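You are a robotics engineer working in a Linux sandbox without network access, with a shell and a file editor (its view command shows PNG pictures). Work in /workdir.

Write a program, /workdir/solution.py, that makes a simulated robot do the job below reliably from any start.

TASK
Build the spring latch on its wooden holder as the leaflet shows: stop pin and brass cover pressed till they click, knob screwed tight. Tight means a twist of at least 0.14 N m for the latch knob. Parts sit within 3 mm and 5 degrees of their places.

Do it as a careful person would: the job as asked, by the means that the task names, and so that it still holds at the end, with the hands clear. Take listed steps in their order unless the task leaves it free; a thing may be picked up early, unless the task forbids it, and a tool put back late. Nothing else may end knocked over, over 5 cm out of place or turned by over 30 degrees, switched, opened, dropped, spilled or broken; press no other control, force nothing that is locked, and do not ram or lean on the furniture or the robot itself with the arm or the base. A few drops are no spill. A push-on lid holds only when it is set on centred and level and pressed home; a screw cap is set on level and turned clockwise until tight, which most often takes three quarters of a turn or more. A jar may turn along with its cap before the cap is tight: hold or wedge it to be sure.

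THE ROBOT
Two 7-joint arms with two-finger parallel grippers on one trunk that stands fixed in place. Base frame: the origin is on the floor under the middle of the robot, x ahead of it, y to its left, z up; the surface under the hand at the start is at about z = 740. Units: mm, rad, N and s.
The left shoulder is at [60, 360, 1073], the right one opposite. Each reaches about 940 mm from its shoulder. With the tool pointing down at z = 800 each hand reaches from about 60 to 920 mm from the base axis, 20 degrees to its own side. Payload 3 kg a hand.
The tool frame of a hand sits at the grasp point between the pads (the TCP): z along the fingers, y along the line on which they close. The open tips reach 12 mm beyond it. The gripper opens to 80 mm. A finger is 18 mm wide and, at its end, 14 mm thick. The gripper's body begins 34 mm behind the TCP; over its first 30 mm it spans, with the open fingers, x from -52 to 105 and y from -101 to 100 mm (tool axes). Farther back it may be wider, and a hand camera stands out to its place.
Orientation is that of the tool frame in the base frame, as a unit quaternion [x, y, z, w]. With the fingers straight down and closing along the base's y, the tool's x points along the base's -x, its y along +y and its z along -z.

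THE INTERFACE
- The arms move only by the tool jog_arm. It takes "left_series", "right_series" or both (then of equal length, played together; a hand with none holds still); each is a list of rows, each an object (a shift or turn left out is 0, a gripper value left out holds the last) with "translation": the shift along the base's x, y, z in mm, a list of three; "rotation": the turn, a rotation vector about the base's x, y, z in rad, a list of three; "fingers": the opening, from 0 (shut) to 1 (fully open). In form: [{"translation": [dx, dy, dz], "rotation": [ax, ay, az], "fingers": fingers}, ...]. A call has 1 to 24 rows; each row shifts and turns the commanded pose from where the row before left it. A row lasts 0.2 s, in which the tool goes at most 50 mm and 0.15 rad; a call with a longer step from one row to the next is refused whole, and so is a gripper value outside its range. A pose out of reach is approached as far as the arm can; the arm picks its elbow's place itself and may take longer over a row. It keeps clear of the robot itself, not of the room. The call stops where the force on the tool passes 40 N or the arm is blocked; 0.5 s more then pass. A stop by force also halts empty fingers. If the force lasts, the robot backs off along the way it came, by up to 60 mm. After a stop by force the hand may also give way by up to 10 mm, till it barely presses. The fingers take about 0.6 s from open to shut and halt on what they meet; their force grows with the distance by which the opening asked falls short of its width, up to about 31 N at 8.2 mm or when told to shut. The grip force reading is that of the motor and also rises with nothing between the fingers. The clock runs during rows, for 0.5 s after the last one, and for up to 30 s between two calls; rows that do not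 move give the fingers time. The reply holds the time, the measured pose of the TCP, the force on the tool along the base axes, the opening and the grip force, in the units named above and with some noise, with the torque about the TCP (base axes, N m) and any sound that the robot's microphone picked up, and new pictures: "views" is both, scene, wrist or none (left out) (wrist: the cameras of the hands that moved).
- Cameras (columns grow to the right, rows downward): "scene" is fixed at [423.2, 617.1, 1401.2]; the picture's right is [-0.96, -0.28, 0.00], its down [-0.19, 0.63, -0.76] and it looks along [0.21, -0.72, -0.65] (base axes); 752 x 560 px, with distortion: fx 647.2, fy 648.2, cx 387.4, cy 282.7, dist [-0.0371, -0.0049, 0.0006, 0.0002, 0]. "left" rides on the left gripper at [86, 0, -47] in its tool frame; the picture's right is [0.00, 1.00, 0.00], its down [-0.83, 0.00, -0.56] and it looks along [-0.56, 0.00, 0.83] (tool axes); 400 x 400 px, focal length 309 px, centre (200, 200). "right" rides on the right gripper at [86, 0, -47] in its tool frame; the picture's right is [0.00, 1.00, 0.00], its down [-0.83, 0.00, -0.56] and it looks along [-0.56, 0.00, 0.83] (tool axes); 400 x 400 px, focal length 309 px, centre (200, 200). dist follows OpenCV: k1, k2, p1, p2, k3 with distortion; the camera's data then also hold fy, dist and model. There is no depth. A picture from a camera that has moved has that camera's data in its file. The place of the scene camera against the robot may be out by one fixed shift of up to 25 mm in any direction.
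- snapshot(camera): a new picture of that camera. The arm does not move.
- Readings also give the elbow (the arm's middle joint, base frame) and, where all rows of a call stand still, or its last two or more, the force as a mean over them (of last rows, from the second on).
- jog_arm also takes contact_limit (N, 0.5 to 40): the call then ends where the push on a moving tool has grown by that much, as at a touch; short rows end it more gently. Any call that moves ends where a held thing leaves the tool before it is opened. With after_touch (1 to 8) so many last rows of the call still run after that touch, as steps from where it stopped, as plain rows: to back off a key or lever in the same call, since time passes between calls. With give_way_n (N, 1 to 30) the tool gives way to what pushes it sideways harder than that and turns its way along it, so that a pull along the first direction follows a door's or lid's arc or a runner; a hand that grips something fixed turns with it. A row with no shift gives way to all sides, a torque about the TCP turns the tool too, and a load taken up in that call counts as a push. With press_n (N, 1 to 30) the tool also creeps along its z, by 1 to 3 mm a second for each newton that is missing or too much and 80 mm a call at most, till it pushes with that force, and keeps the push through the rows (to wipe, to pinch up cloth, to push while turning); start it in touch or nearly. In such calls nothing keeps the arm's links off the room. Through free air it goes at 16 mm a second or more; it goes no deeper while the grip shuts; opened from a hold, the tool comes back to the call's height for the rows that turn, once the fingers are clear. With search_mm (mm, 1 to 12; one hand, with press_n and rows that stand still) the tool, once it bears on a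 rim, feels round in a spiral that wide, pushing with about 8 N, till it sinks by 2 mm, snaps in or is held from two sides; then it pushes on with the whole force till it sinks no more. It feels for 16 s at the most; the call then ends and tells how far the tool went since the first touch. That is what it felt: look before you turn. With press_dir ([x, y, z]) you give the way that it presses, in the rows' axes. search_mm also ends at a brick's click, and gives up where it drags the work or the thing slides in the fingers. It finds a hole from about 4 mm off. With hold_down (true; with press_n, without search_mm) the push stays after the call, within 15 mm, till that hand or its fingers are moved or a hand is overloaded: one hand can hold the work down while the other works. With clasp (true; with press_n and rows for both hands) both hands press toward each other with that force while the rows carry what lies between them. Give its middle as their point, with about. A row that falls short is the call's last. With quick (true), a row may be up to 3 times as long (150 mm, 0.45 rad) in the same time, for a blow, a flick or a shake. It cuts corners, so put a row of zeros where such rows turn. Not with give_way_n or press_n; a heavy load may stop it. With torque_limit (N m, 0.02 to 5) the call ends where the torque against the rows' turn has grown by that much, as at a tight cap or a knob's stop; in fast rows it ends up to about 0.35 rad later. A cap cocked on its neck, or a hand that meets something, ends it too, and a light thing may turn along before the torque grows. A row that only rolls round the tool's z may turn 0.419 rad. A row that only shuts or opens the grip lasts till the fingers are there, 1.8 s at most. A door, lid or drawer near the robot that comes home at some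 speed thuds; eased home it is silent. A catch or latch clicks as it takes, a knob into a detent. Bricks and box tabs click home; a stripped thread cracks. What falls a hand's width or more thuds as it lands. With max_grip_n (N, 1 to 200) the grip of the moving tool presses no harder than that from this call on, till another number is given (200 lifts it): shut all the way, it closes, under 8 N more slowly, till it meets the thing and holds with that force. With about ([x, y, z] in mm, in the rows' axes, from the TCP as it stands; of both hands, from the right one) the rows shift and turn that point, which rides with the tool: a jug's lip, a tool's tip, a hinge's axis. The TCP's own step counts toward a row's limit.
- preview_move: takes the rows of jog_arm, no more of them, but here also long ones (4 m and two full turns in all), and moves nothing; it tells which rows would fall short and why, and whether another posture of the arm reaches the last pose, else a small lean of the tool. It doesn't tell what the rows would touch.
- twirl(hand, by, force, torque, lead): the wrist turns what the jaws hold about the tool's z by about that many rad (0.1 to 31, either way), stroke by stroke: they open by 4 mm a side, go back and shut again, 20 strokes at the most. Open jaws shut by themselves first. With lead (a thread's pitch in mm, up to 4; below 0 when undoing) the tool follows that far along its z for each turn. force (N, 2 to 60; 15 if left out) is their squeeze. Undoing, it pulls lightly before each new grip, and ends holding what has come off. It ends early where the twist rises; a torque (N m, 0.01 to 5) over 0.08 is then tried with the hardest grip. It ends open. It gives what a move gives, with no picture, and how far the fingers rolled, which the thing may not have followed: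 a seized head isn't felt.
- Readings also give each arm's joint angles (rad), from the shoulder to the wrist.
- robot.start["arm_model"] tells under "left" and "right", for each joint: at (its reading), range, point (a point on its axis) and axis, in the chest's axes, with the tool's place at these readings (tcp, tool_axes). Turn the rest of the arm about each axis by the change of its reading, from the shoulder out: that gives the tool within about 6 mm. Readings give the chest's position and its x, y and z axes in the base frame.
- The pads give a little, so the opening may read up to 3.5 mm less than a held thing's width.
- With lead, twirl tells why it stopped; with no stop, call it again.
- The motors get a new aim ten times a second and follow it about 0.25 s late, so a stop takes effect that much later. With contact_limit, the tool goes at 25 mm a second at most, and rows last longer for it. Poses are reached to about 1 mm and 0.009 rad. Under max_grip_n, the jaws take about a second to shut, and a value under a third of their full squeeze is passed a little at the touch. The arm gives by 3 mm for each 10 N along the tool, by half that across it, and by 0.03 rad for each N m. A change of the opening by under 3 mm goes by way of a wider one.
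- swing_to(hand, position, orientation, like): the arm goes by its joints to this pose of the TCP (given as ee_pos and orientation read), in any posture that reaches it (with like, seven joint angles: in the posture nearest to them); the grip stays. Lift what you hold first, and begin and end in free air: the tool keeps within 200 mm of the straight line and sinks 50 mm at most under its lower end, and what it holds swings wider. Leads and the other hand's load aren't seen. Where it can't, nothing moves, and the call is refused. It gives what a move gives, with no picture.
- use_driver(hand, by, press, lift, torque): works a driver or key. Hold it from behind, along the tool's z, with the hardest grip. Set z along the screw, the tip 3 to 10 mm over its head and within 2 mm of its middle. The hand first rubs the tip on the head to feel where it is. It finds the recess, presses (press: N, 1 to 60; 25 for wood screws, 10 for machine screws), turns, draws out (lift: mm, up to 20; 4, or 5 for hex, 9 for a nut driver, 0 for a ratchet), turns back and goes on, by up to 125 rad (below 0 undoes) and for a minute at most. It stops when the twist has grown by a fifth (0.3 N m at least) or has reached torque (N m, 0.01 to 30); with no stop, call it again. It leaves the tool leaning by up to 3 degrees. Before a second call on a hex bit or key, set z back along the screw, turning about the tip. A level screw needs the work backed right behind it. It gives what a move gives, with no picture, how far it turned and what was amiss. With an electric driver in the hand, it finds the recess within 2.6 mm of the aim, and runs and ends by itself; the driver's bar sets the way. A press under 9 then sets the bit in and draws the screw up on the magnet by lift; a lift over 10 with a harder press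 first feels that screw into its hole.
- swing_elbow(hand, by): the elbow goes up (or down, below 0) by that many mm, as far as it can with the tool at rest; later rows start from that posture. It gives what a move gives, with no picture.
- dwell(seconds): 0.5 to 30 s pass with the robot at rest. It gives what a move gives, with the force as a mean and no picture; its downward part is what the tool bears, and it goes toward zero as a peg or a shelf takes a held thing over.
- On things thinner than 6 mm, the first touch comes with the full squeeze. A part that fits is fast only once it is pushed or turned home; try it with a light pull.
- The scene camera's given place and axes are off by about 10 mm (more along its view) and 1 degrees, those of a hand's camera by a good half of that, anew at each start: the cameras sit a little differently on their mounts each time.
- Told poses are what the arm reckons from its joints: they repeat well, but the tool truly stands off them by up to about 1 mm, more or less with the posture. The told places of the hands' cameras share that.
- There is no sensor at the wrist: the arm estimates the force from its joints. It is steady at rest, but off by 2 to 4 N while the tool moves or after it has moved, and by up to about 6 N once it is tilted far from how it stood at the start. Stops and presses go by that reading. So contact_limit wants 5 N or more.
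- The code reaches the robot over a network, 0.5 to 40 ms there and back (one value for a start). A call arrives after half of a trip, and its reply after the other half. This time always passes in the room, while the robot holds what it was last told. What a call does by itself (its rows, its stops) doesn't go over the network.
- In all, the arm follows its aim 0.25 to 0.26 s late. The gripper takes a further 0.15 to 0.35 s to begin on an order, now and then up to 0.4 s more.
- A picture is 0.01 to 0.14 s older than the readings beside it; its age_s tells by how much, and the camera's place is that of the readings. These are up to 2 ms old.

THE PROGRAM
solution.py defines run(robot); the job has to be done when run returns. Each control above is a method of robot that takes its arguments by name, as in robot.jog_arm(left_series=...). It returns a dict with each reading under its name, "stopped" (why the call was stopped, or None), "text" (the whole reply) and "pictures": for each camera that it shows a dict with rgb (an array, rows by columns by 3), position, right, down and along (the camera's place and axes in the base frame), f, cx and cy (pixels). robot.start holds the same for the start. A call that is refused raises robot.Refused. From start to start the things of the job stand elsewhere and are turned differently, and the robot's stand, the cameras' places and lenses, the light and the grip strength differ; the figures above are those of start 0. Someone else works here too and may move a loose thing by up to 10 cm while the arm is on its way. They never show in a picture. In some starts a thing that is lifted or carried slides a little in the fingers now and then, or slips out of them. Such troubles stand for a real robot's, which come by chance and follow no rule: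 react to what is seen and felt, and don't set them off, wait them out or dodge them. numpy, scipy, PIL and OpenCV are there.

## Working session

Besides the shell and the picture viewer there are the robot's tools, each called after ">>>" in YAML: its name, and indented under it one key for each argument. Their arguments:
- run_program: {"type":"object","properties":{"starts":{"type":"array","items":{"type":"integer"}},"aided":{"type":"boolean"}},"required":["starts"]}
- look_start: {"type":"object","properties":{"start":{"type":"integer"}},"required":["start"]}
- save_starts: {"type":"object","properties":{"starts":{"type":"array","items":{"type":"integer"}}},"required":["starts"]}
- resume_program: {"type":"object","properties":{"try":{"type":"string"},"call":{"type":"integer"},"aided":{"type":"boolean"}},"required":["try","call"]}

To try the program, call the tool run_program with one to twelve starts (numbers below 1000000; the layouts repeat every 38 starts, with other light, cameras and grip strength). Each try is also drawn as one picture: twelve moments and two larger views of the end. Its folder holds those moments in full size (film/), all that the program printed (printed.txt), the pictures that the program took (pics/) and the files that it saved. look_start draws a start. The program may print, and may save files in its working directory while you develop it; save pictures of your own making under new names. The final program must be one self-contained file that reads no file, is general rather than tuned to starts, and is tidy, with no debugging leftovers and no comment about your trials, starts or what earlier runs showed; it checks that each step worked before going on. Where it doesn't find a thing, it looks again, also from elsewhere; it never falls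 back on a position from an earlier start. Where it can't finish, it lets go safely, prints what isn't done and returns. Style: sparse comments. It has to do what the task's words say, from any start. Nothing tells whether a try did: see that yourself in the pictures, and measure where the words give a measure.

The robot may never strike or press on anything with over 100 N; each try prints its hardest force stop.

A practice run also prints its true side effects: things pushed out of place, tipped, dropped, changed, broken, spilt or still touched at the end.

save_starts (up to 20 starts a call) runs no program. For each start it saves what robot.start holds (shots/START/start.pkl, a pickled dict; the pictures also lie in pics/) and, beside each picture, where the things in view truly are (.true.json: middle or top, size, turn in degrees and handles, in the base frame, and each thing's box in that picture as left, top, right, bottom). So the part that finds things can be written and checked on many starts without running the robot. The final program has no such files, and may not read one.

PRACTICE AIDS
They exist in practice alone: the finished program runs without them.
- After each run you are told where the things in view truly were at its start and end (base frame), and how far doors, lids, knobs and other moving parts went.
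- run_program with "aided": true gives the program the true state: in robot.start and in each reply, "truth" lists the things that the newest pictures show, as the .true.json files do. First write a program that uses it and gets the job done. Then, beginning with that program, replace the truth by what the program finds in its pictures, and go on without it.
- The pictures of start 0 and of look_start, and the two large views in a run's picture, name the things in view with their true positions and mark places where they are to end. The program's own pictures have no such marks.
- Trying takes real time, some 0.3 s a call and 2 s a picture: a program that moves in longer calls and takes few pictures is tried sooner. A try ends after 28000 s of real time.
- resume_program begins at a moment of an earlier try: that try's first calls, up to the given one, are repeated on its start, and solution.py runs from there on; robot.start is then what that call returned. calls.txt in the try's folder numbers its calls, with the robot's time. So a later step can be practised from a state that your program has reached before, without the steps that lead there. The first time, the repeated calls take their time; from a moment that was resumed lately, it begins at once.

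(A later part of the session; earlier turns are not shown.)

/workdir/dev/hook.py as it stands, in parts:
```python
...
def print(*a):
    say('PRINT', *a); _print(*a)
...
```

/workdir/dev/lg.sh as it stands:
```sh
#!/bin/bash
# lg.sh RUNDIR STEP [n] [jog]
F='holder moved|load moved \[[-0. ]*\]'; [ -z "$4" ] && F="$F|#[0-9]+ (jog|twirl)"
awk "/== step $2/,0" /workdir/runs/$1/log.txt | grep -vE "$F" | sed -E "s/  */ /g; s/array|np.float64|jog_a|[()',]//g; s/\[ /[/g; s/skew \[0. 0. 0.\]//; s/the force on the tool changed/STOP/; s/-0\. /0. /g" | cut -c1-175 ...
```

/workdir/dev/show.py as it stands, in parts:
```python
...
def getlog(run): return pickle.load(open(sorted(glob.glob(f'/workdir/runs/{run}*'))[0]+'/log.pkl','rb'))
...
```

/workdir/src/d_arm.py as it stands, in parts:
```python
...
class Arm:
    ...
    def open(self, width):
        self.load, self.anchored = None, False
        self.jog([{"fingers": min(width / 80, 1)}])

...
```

View /workdir/runs/054_start207/film.png

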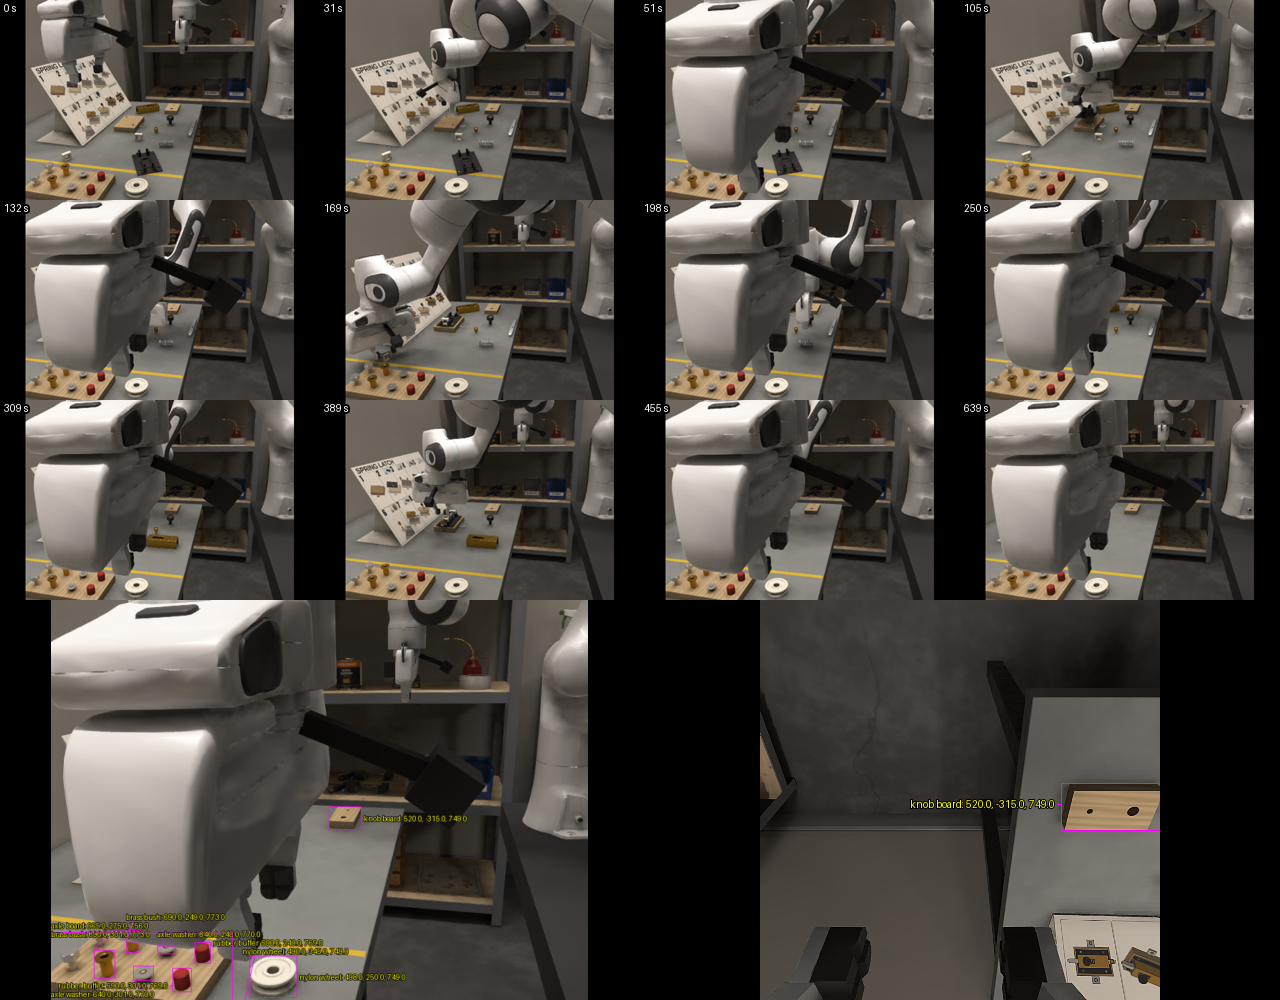

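```bash
cd /workdir && dev/lg.sh 054_start207 8 40 j | tail -12 | cut -c1-150; echo; awk '/== step 5/,0' runs/054_start210/log.txt | sed -E "s/  */ /g; s/array|np.float64|jog_a|[()',]//g; s/\[ /[/g" | grep -v "swing\|holder moved" | cut -c1-170 | head -120
```

```text
 #295  r {contac: 6} [20.4 0.9 73.6] F [1.3 1. 2.7] w 27.0 STOP
 #296  r {press_: 6} [20.3 1. 73.4] F [2.1 -0.1 6.7] w 27.0 
 #297  r {press_: 6} [19.9 0.6 73. ] F [1.9 -0.8 4.4] w 27.0 
 #304 twirl r {by: 11 force: 15 torque: 0.18 lead: 1} [23.4 -0.1 72. ] F [-0.3 1.5 -0.3] w 42.4 T0.13 {fingers rolled: 10.996 strokes: 5} 
 #310 twirl r {by: 11 force: 15 torque: 0.18 lead: 1} [23.2 -0.8 70.6] F [1.6 0.9 1.8] w 42.4 T0.13 {fingers rolled: 10.996 strokes: 5} 
 #317 twirl r {by: 11 force: 15 torque: 0.18 lead: 1} [21.3 -0.9 69.1] F [-0.3 0.8 2.2] w 42.4 T-0.08 {fingers rolled: 10.105 strokes: 5} the twist at
 #322  r {max_gr: 60} [21.9 -0.1 69.4] F [2.4 0.6 1.4] w 27.0 
 #324  r {torque: 0.3} [22. -0.1 69.4] F [0.5 -0.1 1.2] w 27.0 T-0.13 the torque grew by the amount
 cpu 2
 #328 swing r {positi: [400.3 -500.0 1000.6] orient: [0.001 1.0 0.003 -0.001] like: [0 -0.5 0 2.7 0 0.9 0]} [379. -254.4 261.2] F [1.6 1.2 1.3] w 42.1
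 NOTE unwind right [-0.1 -0.5 -0.3 2.7 -0.2 0.9 -0.2] [-0.1 -0.5 -0.3 2.7 -0.2 0.9 -0.3] [400.1 -500. 1000.5]
== end call 328 clock 638.8 cpu 53

== step 5 at call 149 clock 258.1 [-0.1 -0.5 -0.3] [0.2 0.7 0.3]
 plan bar [509.4 -12.1 746. ] tilt 0 None
 inspect bar True [509.1 -12.4 746. ] tilt 0 v43 tip 0 res [0.8 509 -12 746]
 plan bar [509.1 -12.4 746. ] tilt 0 None
 inspect cover True [694.2 -254.2 754. ] tilt 0 v45 tip 0 res [0.8 694 -254 754]
 plan bar [509.1 -12.4 746. ] tilt 0 None
 plan cover [694.2 -254.2 754. ] tilt 0 1.7 right lean [-0. -0.] [0. -0.] yaw -62 0 open 49.5 skew [0. 0. 0.] at [0. 0. 20.] to [617.6 64.9 760. ]
 #169  r {contac: 7} [135.5 38.6 20. ] F [-0.3 0.2 0.3] w 49.9 
 #170  r {max_gr: 60} [135.9 38.6 19.4] F [-1.1 1.1 0.2] w 37.4 
 take cover True moved [1.6 -0.6 0.1 0.1] rates [0.86 0.87]
 #177  r {contac: 6} [-184.6 -37.7 18.9] F [-0.7 1.1 2.1] w 37.4 the force on the tool changed
 shift cover True [617.6 64.9 754. ]
 plan bar [509.1 -12.4 746. ] tilt 0 3.3 right lean [0. -0.] [0.1 -0.1] yaw 76 -90 open 23.8 skew [0. 0. 0.] at [60.  0.  7.5] to [655.  -184.7 783. ]
 #186  r {contac: 7} [-166. -132. 12.6] F [-0.9 1.5 -0.3] w 23.5 
 #187  r {max_gr: 60} [-166. -132. 12.5] F [-1.1 1.9 -0.1] w 11.8 
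 take bar True moved [-0.1 0.2 -0. 0.1] rates [0.9 0.79]
 v53 load moved [-0.3 0. -0.4 -0. -1. -0.2] rate 0.49
 hover leave [194.3 -0.2 42.6]
 #203  r {contac: 15} [187. -0.5 43.5] F [2.4 1.9 -1. ] w 11.8 the force on the tool changed
 #204  r {contac: 25} [193.6 -0.9 42. ] F [-0.6 0.5 -2.5] w 11.8 
 v55 load moved [7.7 -0.2 -1.3 -0. -9.1 -0. ] rate 0.69
 v56 load moved [-0.6 -0.1 0.4 -0. 0.7 0. ] rate 0.75
 hover leave [201.1 0. 45.5]
 #215  r {contac: 15} [187.5 -0.3 45.5] F [1.5 0.8 -1.1] w 11.8 the force on the tool changed
 #216  r {contac: 25} [200. -0.4 44.6] F [-0.7 0.7 -1.6] w 11.8 
 hover leave [201.1 0. 50.5]
 #227  r {contac: 15} [179.9 -0.5 50.2] F [1.6 0.9 -1.8] w 11.8 
 #228  r {contac: 15} [171. -0.4 41.1] F [2. 0.1 2.2] w 11.8 
 #229  r {contac: 15} [137. 0.6 40.9] F [3.9 -0.1 3. ] w 11.8 
 #230  r {contac: 15} [102.1 0.1 41.3] F [6.8 -0.9 7.2] w 11.8 
 #231  r {contac: 15} [78. 0.7 42.5] F [3.6 0.3 3.3] w 11.8 the force on the tool changed
 #232  r {contac: 25} [100.9 -0.8 38.5] F [-0.7 0.5 -2.7] w 11.8 
 #233  r {contac: 25} [136.6 0.5 39.6] F [0. -0. -2.9] w 11.8 
 #234  r {contac: 25} [170.5 -0.7 40. ] F [0.8 0.7 -2.1] w 11.8 
 #235  r {contac: 25} [179.3 0.2 50.2] F [-0.7 0.8 -3.3] w 11.8 
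 #236  r {contac: 25} [201. 0.4 49.6] F [-0.1 0.8 -2.2] w 11.8 
 v59 load moved [-6.1 -0.4 -7.5 -0.1 16.2 0.3] rate 0.06
 v60 load moved [5.9 0.4 -4.7 0. 15.8 -0.3] rate 0.36
 hover leave [203.3 -0. 25.3]
 #242  r {contac: 15} [197.2 -0.9 25.2] F [-0.2 0.1 -0.7] w 11.8 the force on the tool changed
 #243  r {contac: 25} [202.6 0.9 24.8] F [-0.8 0.9 -1.4] w 11.8 
 v61 load moved [2.4 -1.1 -0.9 0.1 13.6 0.8] rate 0.23
 hover leave [205.7 5.1 33. ]
 #252  r {contac: 15} [194.1 4.1 33.1] F [-1.2 1.7 -1. ] w 11.8 the force on the tool changed
 #253  r {contac: 25} [205. 6. 32.7] F [-3.7 0.7 -1.7] w 11.8 
 v63 load moved [2.6 0.4 -6.4 -0.1 7.6 -0.3] rate 0.73
 #256  r {} [209.8 -3. 42. ] F [-2.8 -0.8 -0.6] w 11.8 the force on the tool passed 
 SETBACK #256 the right arm was stopped on its way
 #260  r {} [-182.2 -126.8 46.5] F [4.6 0.7 -5.7] w 11.8 the force on the tool passed 
 SETBACK #260 the right arm was stopped on its way
 NOTE unwind right [-2.6 0.7 2.2 2.7 -0.7 1.1 0.1] [-2.6 0.7 2.2 2.7 -0.7 1.1 0.1] [400.8 -499.8 1000.1]
 #266  r {} [-184.2 -129.8 47.4] F [1.7 -0.1 -4.9] w 11.8 the force on the tool passed 
 SETBACK #266 the right arm was stopped on its way
 NOTE unwind right [-2.6 0.8 2.2 2.7 -0.7 1.1 0.2] [-2.6 0.8 2.2 2.7 -0.7 1.1 0.2] [400. -498.3 1001. ]
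 #271  r {} [-183.8 -129.6 46.4] F [1.6 0.2 -2.7] w 11.8 the force on the tool passed 
 SETBACK #271 the right arm was stopped on its way
== step 5 at call 271 clock 436.1 [-0.1 -0.5 -0.3] [-0.1 1. 0.7]
 inspect bar False [650.5 -250.5 821.5] tilt False v66 tip False res [0.65 586 -283 751 0.46 587 -283 749]
 stock bar:None
 inspect bar False [602.3 -305.2 746. ] tilt False v70 tip False res [0.59 597 -308 756 0.43 599 -310 763]
 inspect bar True [585. -324.3 755.8] tilt 91 v72 tip 8 res [0.71 585 -324 756]
 plan bar [585. -324.3 755.8] tilt 91 None
 plan bar [585. -324.3 755.8] tilt 91 None
 plan bar [585. -324.3 755.8] tilt 91 2.4 right lean [-0.1 7.9] [0. -0.] yaw 9 90 open 23.8 skew [0. 0. 0.] at [-0.  -7.5 0. ] to [517.6 -15.1 753.5]
 #298  r {contac: 7} [206.1 -65.7 23.3] F [0.7 -0. -1.2] w 23.5 
 #299  r {max_gr: 60} [206.2 -65.6 23.3] F [1.1 0.2 -1. ] w 11.8 
 take bar True moved [3.1 -0.5 -3.2 -0. ] rates [0.72 0.66]
 v76 load moved [0. -0. -0. 0. 0. -0.] rate 0.24
 #306  r {contac: 6} [-106.1 -137.2 14.2] F [-1. 0.2 -0.5] w 11.8 the force on the tool changed
 shift bar True [517.6 -15.1 746. ]
 NOTE hand_over True [517.6 -15.1 746. ]
 stock bar:[518 2 746]
 inspect bar True [518.3 1.2 746. ] tilt 180 v79 tip 0 res [0.78 518 1 746]
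 plan bar [518.3 1.2 746. ] tilt 180 3.3 right lean [0. -0.] [0.1 -0.1] yaw 90 -90 open 23.8 skew [0. 0. 0.] at [60.  0.  7.5] to [655.  -184.7 783. ]
 #322  r {contac: 7} [-181.7 -137.3 12. ] F [0.7 0.7 1. ] w 23.5 
 #323  r {max_gr: 60} [-181.7 -137.3 11.9] F [0.2 0.8 1.3] w 11.8 
 take bar True moved [0.1 0.3 -0. -0.2] rates [0.95 0.75]
 v83 load moved [-0.9 -0.2 0.3 -0.1 -1.3 -0.1] rate 0.58
 v84 load moved [-0.8 0.2 0.4 0. 0.2 -0.1] rate 0.55
 hover leave [193. 0.3 43.1]
 #336  r {contac: 15} [170. 0.7 43.3] F [1.9 0.2 -3.1] w 11.8 
 #337  r {contac: 15} [163.4 0.4 42.1] F [-1.1 0.9 -2.6] w 11.8 
 #338  r {contac: 15} [127.9 0.4 41.8] F [1.7 1.5 -3.6] w 11.8 
 #339  r {contac: 15} [93.5 -0.6 42. ] F [-0.2 0.5 -2.8] w 11.8 
 #340  r {contac: 15} [63. -0.2 41.9] F [1.2 0.1 -2.9] w 11.8 
 VERIFY v85 bar [-0.9 0.8 -1. -0.2 -0.1 -0.1] sup 0.92 283
 cpu 29
== step 6 at call 343 clock 567.6 [-0.1 -0.5 -0.3] [0.2 0.6 0. ]
 plan stop pin [727.4 -154.6 750. ] tilt 0 None
 inspect stop pin True [727. -154.9 750. ] tilt 0 v87 tip 0 res [0.94 727 -155 750]
 plan stop pin [727. -154.9 750. ] tilt 0 None
 plan stop pin [727. -154.9 750. ] tilt 0 1.3 right lean [-0. 0.] [0. -0.] yaw -24 60 open 25.5 skew [0. 0. 0.] at [0. 0. 13.] to [517.6 -15.1 753. ]
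 #355  r {contac: 7} [34.5 72.3 11.9] F [1.6 0.1 -0.7] w 25.7 
 #356  r {max_gr: 60} [34.5 72.3 11.8] F [1.9 0.2 -1.3] w 12.7 
 take stop pin True moved [0.8 -0.5 0. 0.5] rates [0.95 0.84]
 #363  r {contac: 6} [-106. -138.2 12.1] F [0.9 0.7 -1. ] w 12.7 
 shift stop pin True [517.6 -15.1 750. ]
 stock stop pin:[517 -15 750]
 inspect stop pin True [517.1 -14.8 750. ] tilt 0 v94 tip 0 res [0.87 517 -15 750]
 NOTE unwind right [-0.3 -0.5 -0.1 2.7 -0. 0.9 -0.4] [-0.1 -0.5 -0.3 2.7 -0.2 0.9 -0.3] [400.5 -500.4 999.3]
 plan stop pin [517.1 -14.8 750. ] tilt 0 2.4 left lean [0. -0.] [0.1 -0.1] yaw -55 -90 open 25.5 skew [0. 0. 0.] at [-0.  0.  20.5] to [654.5 -57.8 795.7]
 #382  l {contac: 7} [-104.9 -138.6 19.7] F [-2.6 1.6 2. ] w 25.2 
 #383  l {max_gr: 60} [-104.9 -138.6 19.6] F [-2.4 1.3 0.8] w 12.5 
 take stop pin True moved [0.4 -0.8 -0. 2.4] rates [0.97 0.96]
 #394  r {contac: 7} [74. -0. 40.7] F [0.5 0.6 -1.3] w 24.0 
 #395  r {max_gr: 60} [74. -0.2 40.6] F [1.6 0.1 -1.4] w 11.8 
 #397  r {contac: 10} [70.6 -0.4 40.6] F [1.9 0.4 -0.5] w 11.8 
 hover leave [-61.8 0.2 54.4]
 #406  l {contac: 7} [-61.4 0.5 61.1] F [-1.4 -2. 0.9] w 12.5 the force on the tool changed
 #407  l {press_: 11} [-60.7 0.8 60.5] F [-4.7 -4.1 11.4] w 12.5 
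 #408  l {press_: 10 search: 2} [-61.7 2.8 60.6] F [-1.6 -4.4 9.2] w 12.5 {the left tool went since the first touch: [1.7 1.0 0.1]} 
 hover leave [-61.6 0.4 54.4]
 #421  l {contac: 7} [-61.7 0.8 61.2] F [-1.3 0.5 0.5] w 12.5 the force on the tool changed
 #422  l {press_: 11} [-61.3 1.6 60.7] F [-3.1 -0.3 10.1] w 12.5 
 #423  l {press_: 10 search: 2} [-62.3 2.9 60.7] F [-2.2 -5.7 8.4] w 12.5 {the left tool went since the first touch: [1.6 1.2 0.0]} 
 hover leave [-61.7 0.5 54.4]
 #436  l {contac: 7} [-61. 0.3 61.3] F [-2.3 -0.5 1. ] w 12.5 the force on the tool changed
 #437  l {press_: 11} [-60.4 1.3 60.6] F [-2.8 -2. 11.2] w 12.5 
 #438  l {press_: 11} [-60.4 1.6 60.7] F [-2.9 -1.8 10.9] w 12.5 
 #439  l {press_: 10 search: 2} [-61.5 2.7 61.1] F [0.4 -3.7 7.8] w 12.5 {the left tool went since the first touch: [1.0 0.9 0.2]} 
```

```bash
cd /workdir && python dev/show.py 054_start210 "[52,53,54,55,56,57,58,59,60,61,62,63]" 4 1
```

```text
(no output)
```

View /workdir/dev/v.png

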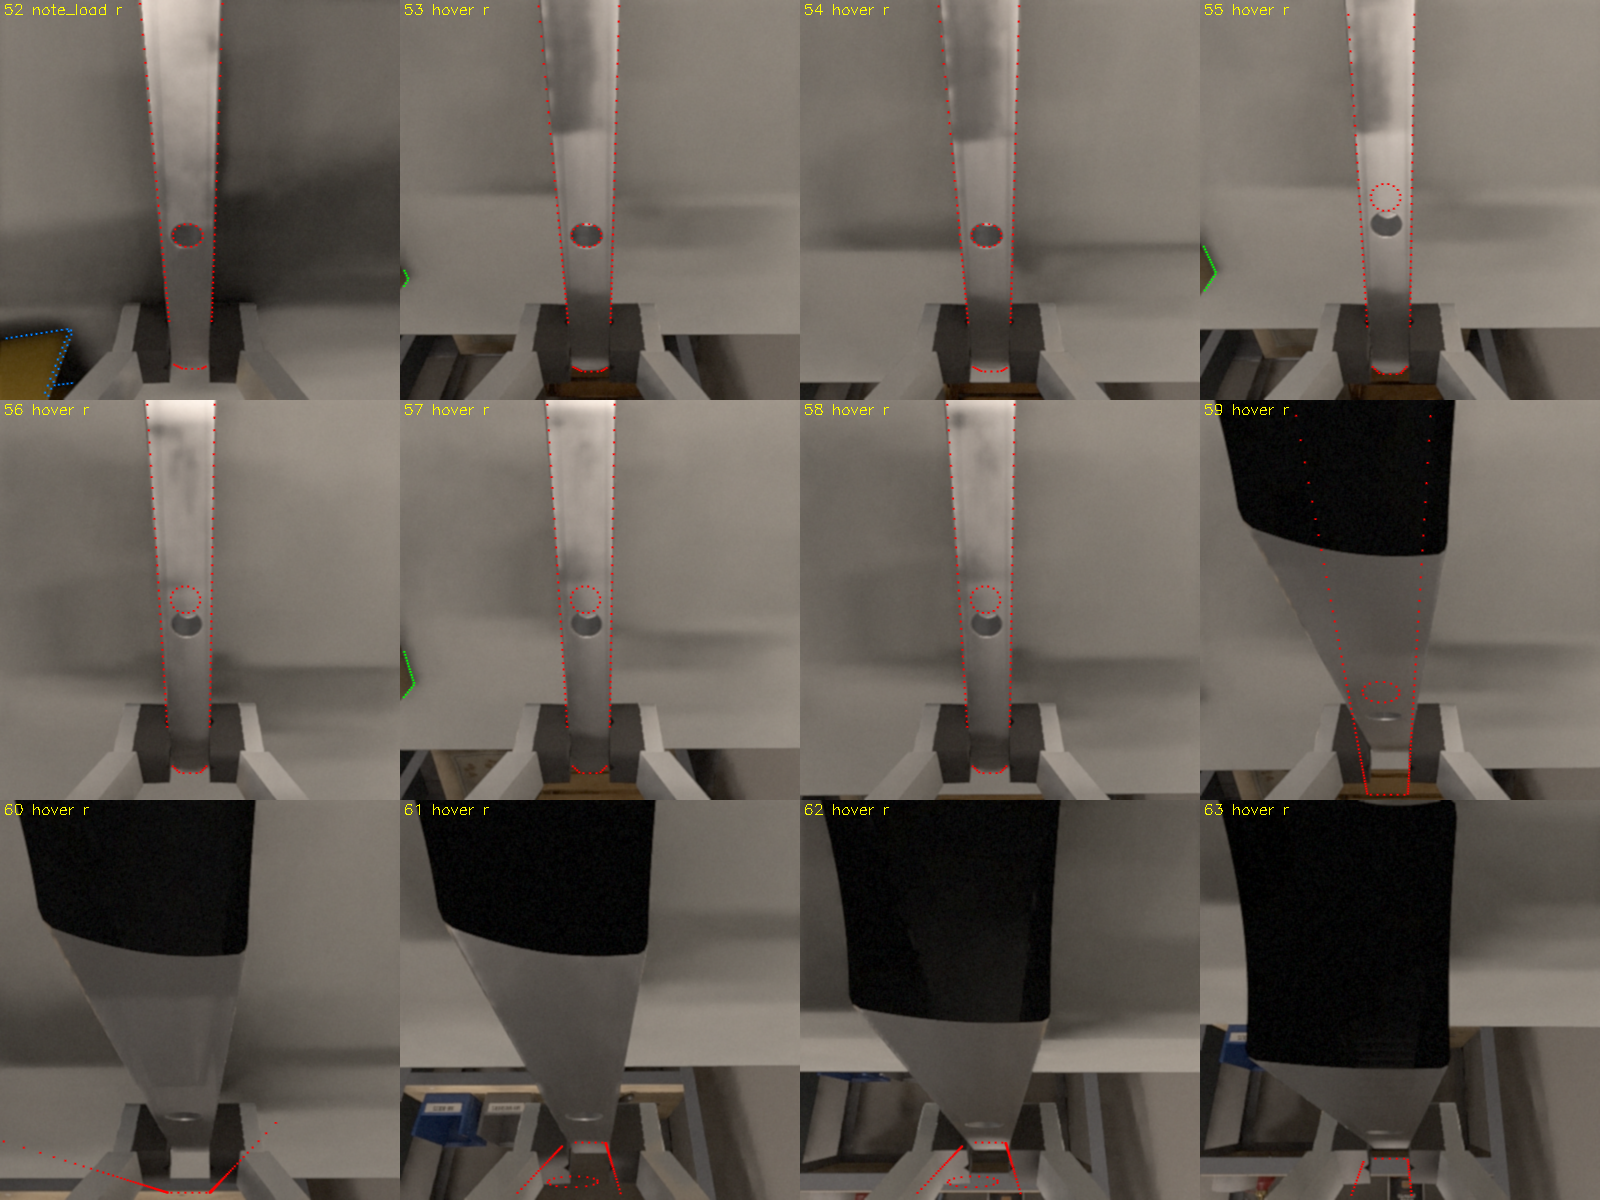

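```bash
cd /workdir && dev/lg.sh 054_start210 6 200 j | tail -n +28 | grep -v "swing\|unwind" | cut -c1-150 | head -60; grep -n "def support" -A22 src/c_vision.py; grep -n "def certainty" -A16 src/c_vision.py
```

```text
 #422  l {press_: 11} [-61.3 1.6 60.7] F [-3.1 -0.3 10.1] w 12.5 
 #423  l {press_: 10 search: 2} [-62.3 2.9 60.7] F [-2.2 -5.7 8.4] w 12.5 {the left tool went since the first touch: [1.6 1.2 0.0]} 
 hover leave [-61.7 0.5 54.4]
 #436  l {contac: 7} [-61. 0.3 61.3] F [-2.3 -0.5 1. ] w 12.5 STOP
 #437  l {press_: 11} [-60.4 1.3 60.6] F [-2.8 -2. 11.2] w 12.5 
 #438  l {press_: 11} [-60.4 1.6 60.7] F [-2.9 -1.8 10.9] w 12.5 
 #439  l {press_: 10 search: 2} [-61.5 2.7 61.1] F [0.4 -3.7 7.8] w 12.5 {the left tool went since the first touch: [1.0 0.9 0.2]} 
 SETBACK #441 the stop pin didnt go in
 #449  l {contac: 6} [-104. -137.7 20.4] F [-1.2 -0.2 2.1] w 12.5 STOP
== step 6 at call 451 clock 762.2 [0.4 0.6 0.3] [-0.1 -0.5 -0.3]
 stock stop pin:[517 -16 750]
 inspect stop pin True [516.9 -15.3 750. ] tilt 0 v109 tip 0 res [0.94 517 -15 750]
 plan stop pin [516.9 -15.3 750. ] tilt 0 2.4 left lean [0. 0.] [0.1 -0.1] yaw -56 -90 open 25.5  at [0.  0.  20.5] to [655.2 -57.9 795.1]
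 #466  l {contac: 7} [-104.4 -137.7 19.6] F [-1.1 0.8 0.9] w 25.7 
 #467  l {max_gr: 60} [-104.4 -137.8 19.8] F [-1.7 -0.4 0.1] w 12.5 
 take stop pin True moved [0.6 -0.2 0. -0.5] rates [0.95 0.95]
 #478  r {contac: 7} [70.9 0.6 40.7] F [-0.2 -0.2 0.7] w 23.8 
 #479  r {max_gr: 60} [71. 0.5 40.7] F [-0.4 -0.3 0.7] w 11.8 
 hover leave [-62.8 1.4 54.2]
 #489  l {contac: 7} [-62.4 2.2 60.8] F [-2.6 -0.5 0.3] w 12.5 STOP
 #490  l {press_: 11} [-62.2 2.7 60.2] F [-2.8 -3.1 10.4] w 12.5 
 #491  l {press_: 10 search: 2} [-62.3 2.9 60.3] F [-0.3 -2.6 10.1] w 12.5 {the left tool went since the first touch: [0.2 0.1 0.1]} 
 hover leave [-62.7 2. 54.2]
 #504  l {contac: 7} [-61.8 2. 60.7] F [-1.4 -0.5 1.2] w 12.5 STOP
 #505  l {press_: 11} [-61.8 2.3 60.2] F [-3.1 -3.5 10.7] w 12.5 
 #506  l {press_: 10 search: 2} [-63. 3.6 60.2] F [-0.7 -4.7 9.7] w 12.5 {the left tool went since the first touch: [1.3 1.1 0.2]} 
 v119 load moved [-0.2 0. 0. 0.1 0.3 0. ] rate 0.78
 hover leave [-63. 1.6 54.2]
 #515  l {contac: 7} [-62.9 2.2 60.5] F [-2.2 -1.1 1.5] w 12.5 STOP
 #516  l {press_: 11} [-62.5 2.6 60. ] F [-3.4 -2.3 10.5] w 12.5 
 #517  l {press_: 10 search: 2} [-63.1 3.9 60.1] F [-0.7 -5.2 10.4] w 12.5 {the left tool went since the first touch: [1.4 0.8 0.1]} 
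 SETBACK #519 the stop pin didnt go in
 #527  l {contac: 6} [-105.7 -138.8 19.7] F [-1. -1.5 2.6] w 12.5 STOP
== step 6 at call 529 clock 906.9 [0.3 0.6 0.3] [-0.1 -0.5 -0.3]
 stock stop pin:[516 -15 750]
 inspect stop pin True [515.8 -14.7 750. ] tilt 0 v124 tip 0 res [0.98 516 -15 750]
 plan stop pin [515.8 -14.7 750. ] tilt 0 2.5 left lean [0. -0.] [0.1 -0.1] yaw -53 -90 open 25.5  at [0.  0.  20.5] to [656.2 -57.7 795.1]
 #544  l {contac: 7} [-105.4 -138.1 19.6] F [-3.1 0.4 0.2] w 25.9 
 #545  l {max_gr: 60} [-105.4 -138.1 19.6] F [-2.4 0. 0.3] w 12.5 
 take stop pin True moved [0.5 -0.1 0. 3. ] rates [0.95 0.96]
 #560  r {contac: 7} [70.7 -0.5 39.4] F [1.6 0.7 0.9] w 23.8 
 #561  r {max_gr: 60} [70.6 -0.5 39.4] F [1.8 -0.1 0.5] w 11.8 
 #563  r {contac: 10} [77.1 -0.9 39.5] F [0.4 -0.2 -0.8] w 11.8 
 v130 load moved [-0.1 0. 0.1 0. 0.5 0. ] rate 0.81
 hover leave [-62.2 1.3 54. ]
 #569  l {contac: 7} [-61.9 1.8 58.3] F [-2.1 -0.3 1. ] w 12.5 STOP
 #570  l {press_: 11} [-61.8 1.8 57.2] F [-3. 0.3 9.7] w 12.5 
 #571  l {press_: 11} [-62. 1.9 56.8] F [-1.9 -0.2 10.8] w 12.5 
 #572  l {press_: 17} [-61.9 2.4 53.1] F [-1.7 -2.2 16.9] w 12.5 {heard: snap} 
 #573  l {press_: 8} [-62.1 2.1 53.4] F [0. -0.4 6.5] w 12.5 
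 cpu 20
== step 7 at call 578 clock 970.4 [0.3 0.9 0.4] [0.2 0.6 0.1]
 plan cover [617.6 64.9 754. ] tilt 0 1.5 left lean [0. -0.] [0.1 -0.1] yaw 0 -90 open 49.5  at [0. 0. 20.] to [653.9 -119.8 781.7]
 #588  l {contac: 7} [-184.2 -36.9 19.5] F [-2.5 -1.7 2.2] w 49.4 
 #589  l {max_gr: 60} [-184.4 -36.9 19.3] F [-2.6 -1.1 -0.1] w 37.4 
 take cover True moved [-0.9 -0.5 -0.2 -0.1] rates [0.82 0.88]
 hover leave [0.9 0.5 41.3]
 #604  l {contac: 7} [0.9 0.2 46.7] F [-1.8 -1.1 1.6] w 37.4 STOP
 #605  l {press_: 11} [1. 0.2 46.1] F [-3.2 -3.3 10.1] w 37.4 
 #606  l {press_: 10 search: 2} [1.9 -0.1 42.1] F [-2.8 -2.7 3.9] w 37.4 {the left tool went since the first touch: [-0.3 -1.0 -4.0] heard: snap} it s
215:def support(shape, pose, view, others=()):
216-    """The share of the shape's edges that the picture shows, and their length in pixels."""
217-    _, _, offset, strength, span, outline = view.edges(shape, pose, 2, view.blockers(others))
218-    weight = span * np.where(outline, 1, 0.5)
219-    return (weight * strength * ramp(abs(offset), 1.5, 0.7)).sum() / (weight.sum() + 1e-9), span.sum()
220-
221-
222-def crosswise(shape, pose, view, others):
223-    """How well the view agrees with the edges that run across the shape's x: below 0 where they are missing."""
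224-    _, pull, offset, strength, length, _ = view.edges(shape, pose, 2, view.blockers(others))
225-    across = abs(unit(pull) @ (inv(view.pose) @ pose)[:3, 0])
226-    return (length * across * (strength * ramp(abs(offset), 2, 0.5) - 0.4)).sum()
227-
228-
229-def slid(shape, pose, view, others, span):
230-    """The pose shifted along its own x to where it agrees best with the view."""
231-    return pose @ move(max(np.arange(-span, span + 0.1, 0.5), key=lambda x: crosswise(shape, pose @ move(x), view, others) - 0.3 * abs(x)))
232-
233-
234-def shifted(pose, **spans):
235-    """The pose shifted over a grid; each span is (half its width, its step)."""
236-    grid = np.meshgrid(*(np.arange(-spans[a][0], spans[a][0] + 1e-6, spans[a][1]) if a in spans else [0] for a in "xyz"))
237-    poses = np.tile(pose, (grid[0].size, 1, 1))
296:def certainty(kind, pose, views, others=()):
297-    """Like rate, over several views; clear edges do where shade or the background spoil the colours."""
298-    sure, weight = np.array([rate(kind, pose, view, others) for view in views]).T
299-    edges = np.array([support(kind.shape, pose, view, others)[0] for view in views])
300-    return np.maximum(sure, edges - 0.25) @ weight / (weight.sum() + 1e-9)
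301-
302-
303-def guesses(kind, view, ground, count):
304-    """The likeliest poses of the thing in one view; ground(points) tells how high it would lie, or NaN."""
305-    shape, eye = kind.shape, view.pose[:3, 3]
306-    slack = int(np.clip(5 * view.scale, 5, 11))
307-    stuff = blur(view.material(kind.material), slack / 2)
308-    around = cv2.blur(stuff, (int(shape.radius * slack * 0.6) + 20,) * 2)
309-    grid = shifted(move(*eye[:2], TABLE), x=(400, 4), y=(400, 4))[:, :3, 3]
310-    grid[:, 2] = ground(grid)
311-    grid = grid[norm(grid - eye, axis=1) < 1.75 * (eye[2] - TABLE)]
312-    found = []
```

```bash
cd /workdir && cat dev/g1.py | head -30; sed -n 20,214p src/c_vision.py; python - <<'E'
exec(open('/workdir/dev/g1.py').read())
L=getlog('054_start210')
print([(i,e['tag'],e['side'][0]) for i,e in enumerate(L['log']) if 84<i<135 and e['tag'] in('set_pin','steady','verify','hover')])
E
```

```text
exec(open('/workdir/dev/show.py').read().split("if __name__")[0])
import re
def lay(s):
    L=open('/workdir/dev/lay.txt').read().split('\n'); i=next(k for k,l in enumerate(L) if l.startswith(f'{s%38} scene')); out=[]
    for l in L[i+1:]:
        if not l.startswith(' '): break
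        m=re.match(r'\s*(.*?) (\[.*?\]) (\[.*?\]) (\S+) (\S+)',l)
        if m: out.append((m[1],np.array(eval(m[2])),float(m[4]),float(m[5])))
    return out

def sample(image, uv, how=cv2.INTER_LINEAR):
    uv = uv.astype(np.float32)
    return cv2.remap(image, uv[..., 0], uv[..., 1], how, borderMode=cv2.BORDER_REPLICATE)


class Camera:
    """What is learnt about a hand's camera: how it sits on the tool and how it shows the grey of the table."""

    def __init__(self):
        self.mount = MOUNT.copy()
        self.grey = np.full(3, 120, np.float32)


class View:
    def __init__(self, camera, picture, tool, width):
        self.camera, self.tool, self.width = camera, tool, width
        self.rgb = blur(picture["rgb"].astype(np.float32), 0.6)
        self.f, self.mid = picture["f"], np.array([picture["cx"], picture["cy"]]) - 0.5
        self.size = np.array(self.rgb.shape[1::-1])
        self.maps = {}

    @property
    def pose(self):
        return self.tool @ self.camera.mount

    @property
    def scale(self):
        """About how many pixels a mm on the table takes up."""
        return self.f / (1.2 * (self.pose[2, 3] - TABLE))

    def pixels(self, P):
        return self.f * P[..., :2] / np.maximum(P[..., 2:], 1) + self.mid.astype(P.dtype)

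    def within(self, uv, border=2):
        return ((uv > border) & (uv < self.size - 1 - border)).all(-1)

    def ground(self, uv):
        rays = np.c_[(uv - self.mid) / self.f, np.ones(len(uv))] @ self.pose[:3, :3].T
        return self.pose[:3, 3] + rays * (TABLE - self.pose[2, 3]) / np.minimum(rays[:, 2:], -1e-3)

    @cached_property
    def open_sight(self):
        """1 where the fingers don't block the view."""
        mask = np.ones(self.rgb.shape[:2], np.uint8)
        for solid in fingers(round(self.width, 1)).solids:
            uv = self.pixels(apply(inv(self.camera.mount), solid.reshape(-1, 3)))
            cv2.fillConvexPoly(mask, cv2.convexHull(np.round(uv).astype(np.int32)), 0)
        return cv2.erode(mask, np.ones((7, 7), np.uint8)).astype(np.float32)

    def shows(self, P):
        uv = self.pixels(apply(inv(self.pose), P))
        return self.within(uv) & (sample(self.open_sight, uv[None])[0] > 0.5)

    @cached_property
    def gradient(self):
        """The strength of the edge at each pixel, from 0 to 1, and twice the angle of its normal."""
        image = np.log(self.rgb + 25)
        gx, gy = (cv2.Sobel(image, cv2.CV_32F, *d) / 8 for d in ((1, 0), (0, 1)))
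        a, b = (gx * gx - gy * gy).mean(2), 2 * (gx * gy).mean(2)
        return np.hypot(a, b) ** 0.5, np.arctan2(b, a)

    def oriented(self, slack):
        """For eight directions of an edge: how well one within slack pixels runs that way."""
        if slack not in self.maps:
            strength, angle = self.gradient
            strength = ramp(strength, 0.008, 0.03) * ramp(strength / (cv2.dilate(strength, np.ones((3, 3))) + 1e-6), 0.6, 0.9)
            self.maps[slack] = np.stack([
                blur(cv2.dilate((strength * ramp(np.cos(angle - k * np.pi / 4), 0.6, 0.9)).astype(np.float32), disc(slack)), 0.4 * slack)
                for k in range(8)])
        return self.maps[slack]

    @cached_property
    def colours(self):
        """Brightness, redness and yellowness against the table's grey, as logarithms."""
        r, g, b = cv2.split(np.log((blur(self.rgb, 0.7) + 8) / (self.camera.grey + 8)))
        return (r + g) / 2, r - g, g - b

    def material(self, name):
        """How much each pixel looks like that material, from 0 to 1."""
        if name not in self.maps:
            light, red, yellow = self.colours
            plain = ramp(red + yellow, 0.25, 0.16)

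            def above_ground(image, scale):
                small = np.clip(128 + scale * image[::4, ::4], 0, 255).astype(np.uint8)
                ground = cv2.resize(cv2.medianBlur(small, 25), image.shape[::-1]).astype(np.float32)
                return image - (ground - 127.5) / scale

            def textured():
                fine = abs(light - blur(light, 0.4 + 0.7 * self.scale))
                return cv2.morphologyEx(ramp(blur(fine, 1.2 * self.scale), 0.006, 0.016), cv2.MORPH_OPEN, disc(13 * self.scale))

            self.maps[name] = {
                "brass": lambda: ramp(yellow, 0.33, 0.5) * ramp(red, 0.6, 0.45),
                "wood": lambda: ramp(red, 0.04, 0.08) * ramp(yellow, 0.06, 0.12) * ramp(yellow, 0.5, 0.35),
                "dark": lambda: ramp(light, -0.35, -0.6) * plain,
                "steel": lambda: ramp(above_ground(light, 100), 0.02, 0.2) * plain,
                "nylon": lambda: plain * np.maximum(ramp(above_ground(light, 100), 0.1, 0.3) * ramp(red + yellow, -0.03, 0.02),
                                                    ramp(above_ground(red + yellow, 300), 0.02, 0.06)),
                "coils": lambda: textured() * ramp(blur(light, 2 * self.scale), -1.0, -0.8),
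            }[name]().astype(np.float32)
        return self.maps[name]

    def edges(self, shape, pose, reach, others=()):
        """The shape's edge points (camera frame), how the picture's edges move with them, how far off these lie."""
        C = inv(self.pose) @ pose
        index, outline = shape.seen(inv(C)[:3, 3])
        P = apply(C, shape.points[index])
        keep = self.within(self.pixels(P), 3) & (P[:, 2] > 10)
        for other, at in others:
            back = inv(at) @ self.pose
            keep[keep] = ~other.hides(apply(back, P[keep]) if keep.any() else np.zeros((0, 3)), back[:3, 3], 0.5)
        index, outline, P = index[keep], outline[keep], P[keep]
        if not len(index):
            return P, P, np.zeros(0), np.zeros(0), np.zeros(0), outline
        uv = self.pixels(P)
        along = 10 * (self.pixels(P + 0.1 * shape.tangents[index] @ C[:3, :3].T) - uv)
        span = norm(along, axis=1) * shape.length[index]
        along = unit(along)
        normal = along[:, ::-1] * (1, -1)
        steps = np.arange(-reach - 1, reach + 1.01, 0.5)
        line = uv[:, None] + steps[:, None] * normal[:, None]
        profile = sum(sample(self.rgb, line + k * along[:, None], cv2.INTER_CUBIC) for k in (-1.2, 0, 1.2)) / 3
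        slope = norm(profile[:, 2:] - profile[:, :-2], axis=2) / np.sqrt(3)
        slope /= (profile.mean((1, 2))[:, None] + 60) / 180
        peak = (slope[:, 1:-1] >= slope[:, :-2]) & (slope[:, 1:-1] > slope[:, 2:])
        merit = peak * np.minimum(slope[:, 1:-1], 25) * np.exp(-0.5 * (steps[2:-2] / (0.6 * reach)) ** 2)
        i, j = np.arange(len(uv)), merit.argmax(1) + 1
        a, b, c = slope[i, j - 1], slope[i, j], slope[i, j + 1]
        found = merit.max(1) > 0
        offset = found * (steps[j + 1] + 0.25 * (a - c) / np.minimum(a - 2 * b + c, -1e-6))
        pull = self.f / P[:, 2:] * np.c_[normal, -(normal * P[:, :2]).sum(1) / P[:, 2]]
        return P, pull, offset, found * ramp(b, 2, 8), span, outline

    def blockers(self, others=()):
        return [(fingers(round(self.width, 1)), self.tool), *others]

    def match(self, shape, poses, slack, material=None):
        """How well the picture bears out each of many poses, and which share of the shape is in view."""
        C = (inv(self.pose) @ poses).astype(np.float32)
        eye = unit(-np.einsum("nji,nj->ni", C[:, :3, :3], C[:, :3, 3]) - shape.centre)
        azimuth = np.round(np.degrees(np.arctan2(eye[:, 1], eye[:, 0])) / 15).astype(int) % 24
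        elevation = np.round(np.degrees(np.arcsin(np.clip(eye[:, 2], -1, 1))) / 10).astype(int) + 9
        key, maps = azimuth * 19 + elevation, self.oriented(slack)
        score, share = np.zeros(len(poses)), np.zeros(len(poses))
        for k in np.unique(key):
            points, members = shape.template(int(k // 19 * 15), int(k % 19 * 10 - 90)), np.flatnonzero(key == k)
            for n in np.array_split(members, len(members) // 2000 + 1):
                uv = self.pixels(points @ C[n, :3, :3].transpose(0, 2, 1) + C[n, None, :3, 3])
                way = uv[:, 60:120] - uv[:, :60]
                way = np.round(np.arctan2(way[..., 0], -way[..., 1]) * 8 / np.pi).astype(int) % 8
                u, v = (np.clip(uv[..., i] + 0.5, 0, self.size[i] - 1).astype(int) for i in (0, 1))
                seen = self.within(uv) * (self.open_sight[v, u] if material else 1)

                def mean(values, part):
                    return (values * seen[:, part]).sum(1) / np.maximum(seen[:, part].sum(1), 1)

                score[n], share[n] = mean(maps[way, v[:, :60], u[:, :60]], slice(60)), seen[:, :60].mean(1)
                if material:
                    stuff = self.material(material)[v[:, 120:], u[:, 120:]]
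                    score[n] = (score[n] + mean(stuff[:, :30], slice(120, 150)) - mean(stuff[:, 30:], slice(150, 180))) / 2
        return score, share


def twist_rows(P, pull, frame):
    """How edge offsets change with a small shift (mm) and turn (degrees) in the axes of frame."""
    P, pull = apply(inv(frame), P), pull @ frame[:3, :3]
    return np.c_[pull, np.radians(np.cross(P, pull))]


def robust_step(rows, offsets, weights, reach, spread, drift):
    stiff = 1 / np.asarray(spread, float) ** 2
    step = np.zeros(len(stiff))
    for scale in (reach, reach / 2, reach / 3, reach / 4):
        w = weights / (1 + ((offsets - rows @ step) / scale) ** 2) ** 2
        step = np.linalg.solve((rows.T * w) @ rows + np.diag(stiff), (rows.T * w) @ offsets - stiff * drift)
    return step


def fit(shape, pose, views, spread=LYING, reaches=(5, 3, 2, 2), others=(), axes=np.eye(4)):
    """Moves the pose onto the edges in the views; spread says how far it may be off along and about the axes."""
    drift = np.zeros(6)
    for reach in reaches:
        frame = axes.copy()
        frame[:3, 3] = apply(pose, shape.centre)
        found = [(view, view.edges(shape, pose, reach, view.blockers(others))) for view in views]
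        rows = np.vstack([twist_rows(e[0], e[1], inv(view.pose) @ frame) for view, e in found])
        offsets, weights = (np.concatenate(c) for c in zip(*((e[2], e[3] * np.minimum(e[4] / 3, 1)) for _, e in found)))
        step = robust_step(rows, offsets, weights, reach, spread, drift)
        drift += step
        pose = frame @ nudge(step) @ inv(frame) @ pose
    return pose


[(85, 'verify', 'r'), (98, 'set_pin', 'l'), (99, 'steady', 'r'), (100, 'hover', 'l'), (101, 'hover', 'l'), (102, 'hover', 'l'), (103, 'hover', 'l'), (104, 'hover', 'l'), (105, 'hover', 'l'), (113, 'set_pin', 'l'), (114, 'steady', 'r'), (115, 'hover', 'l'), (116, 'hover', 'l'), (117, 'hover', 'l'), (118, 'hover', 'l'), (119, 'hover', 'l'), (120, 'hover', 'l'), (128, 'set_pin', 'l'), (129, 'steady', 'r'), (130, 'hover', 'l'), (131, 'hover', 'l')]
```

```bash
cd /workdir && cat dev/show.py | head -50; python dev/show.py 054_start210 "[85,98,99,100,101,113,128,131]" 4 1
```

```text
# usage: show.py RUN "[indices]" cols scale [plain] [crop]
exec(open('/workdir/dev/lib.py').read())
import os
KINDS={k.name:k for k in (HOLDER,PLATE,GUIDE,SPRING,BAR,PIN,COVER,KNOB,BOARD)}
def getlog(run): return pickle.load(open(sorted(glob.glob(f'/workdir/runs/{run}*'))[0]+'/log.pkl','rb'))
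def vw(e):
    c=Camera(); c.mount=e['mount']; c.grey=e['grey']; return View(c,e['pic'],e['tool'],e['width'])
def overlay(v,things,sc,crop=None,plain=False):
    im=cv2.resize(gam(np.clip(v.rgb,0,255)[:,:,::-1],.7),None,fx=sc,fy=sc,interpolation=cv2.INTER_CUBIC)
    T=[(KINDS[n].shape,p) for n,p,s,pl in things if p is not None]
    for i,(sh,p) in enumerate([] if plain else T):
        P=v.edges(sh,p,2,v.blockers(T[:i]+T[i+1:]))[0]
        for u in v.pixels(P): cv2.circle(im,tuple(np.round(((u+.5)*sc-.5)*16).astype(int).tolist()),8,[(0,0,255),(0,255,0),(255,0,255),(255,128,0)][i%4],-1,cv2.LINE_AA,4)
    return im if crop is None else im[int(crop[0]*sc):int(crop[1]*sc),int(crop[2]*sc):int(crop[3]*sc)]
if __name__=='__main__' and sys.argv[0].endswith('show.py'):
    if os.path.exists('/workdir/dev/v.png'): os.remove('/workdir/dev/v.png')
    L=getlog(sys.argv[1])['log']; sel=eval(sys.argv[2]); idx=[i for i,e in enumerate(L) if e['tag']==sel] if isinstance(sel,str) else list(sel)
    crop=next((eval(a) for a in sys.argv[5:] if a[0]=='('),None)
    mont([overlay(vw(L[i]),L[i]['things'],float(sys.argv[4]),crop,'plain' in sys.argv) for i in idx],int(sys.argv[3]),'/workdir/dev/v.png',1,[f"{i} {L[i]['tag']} {L[i]['side'][0]}" for i in idx])
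```

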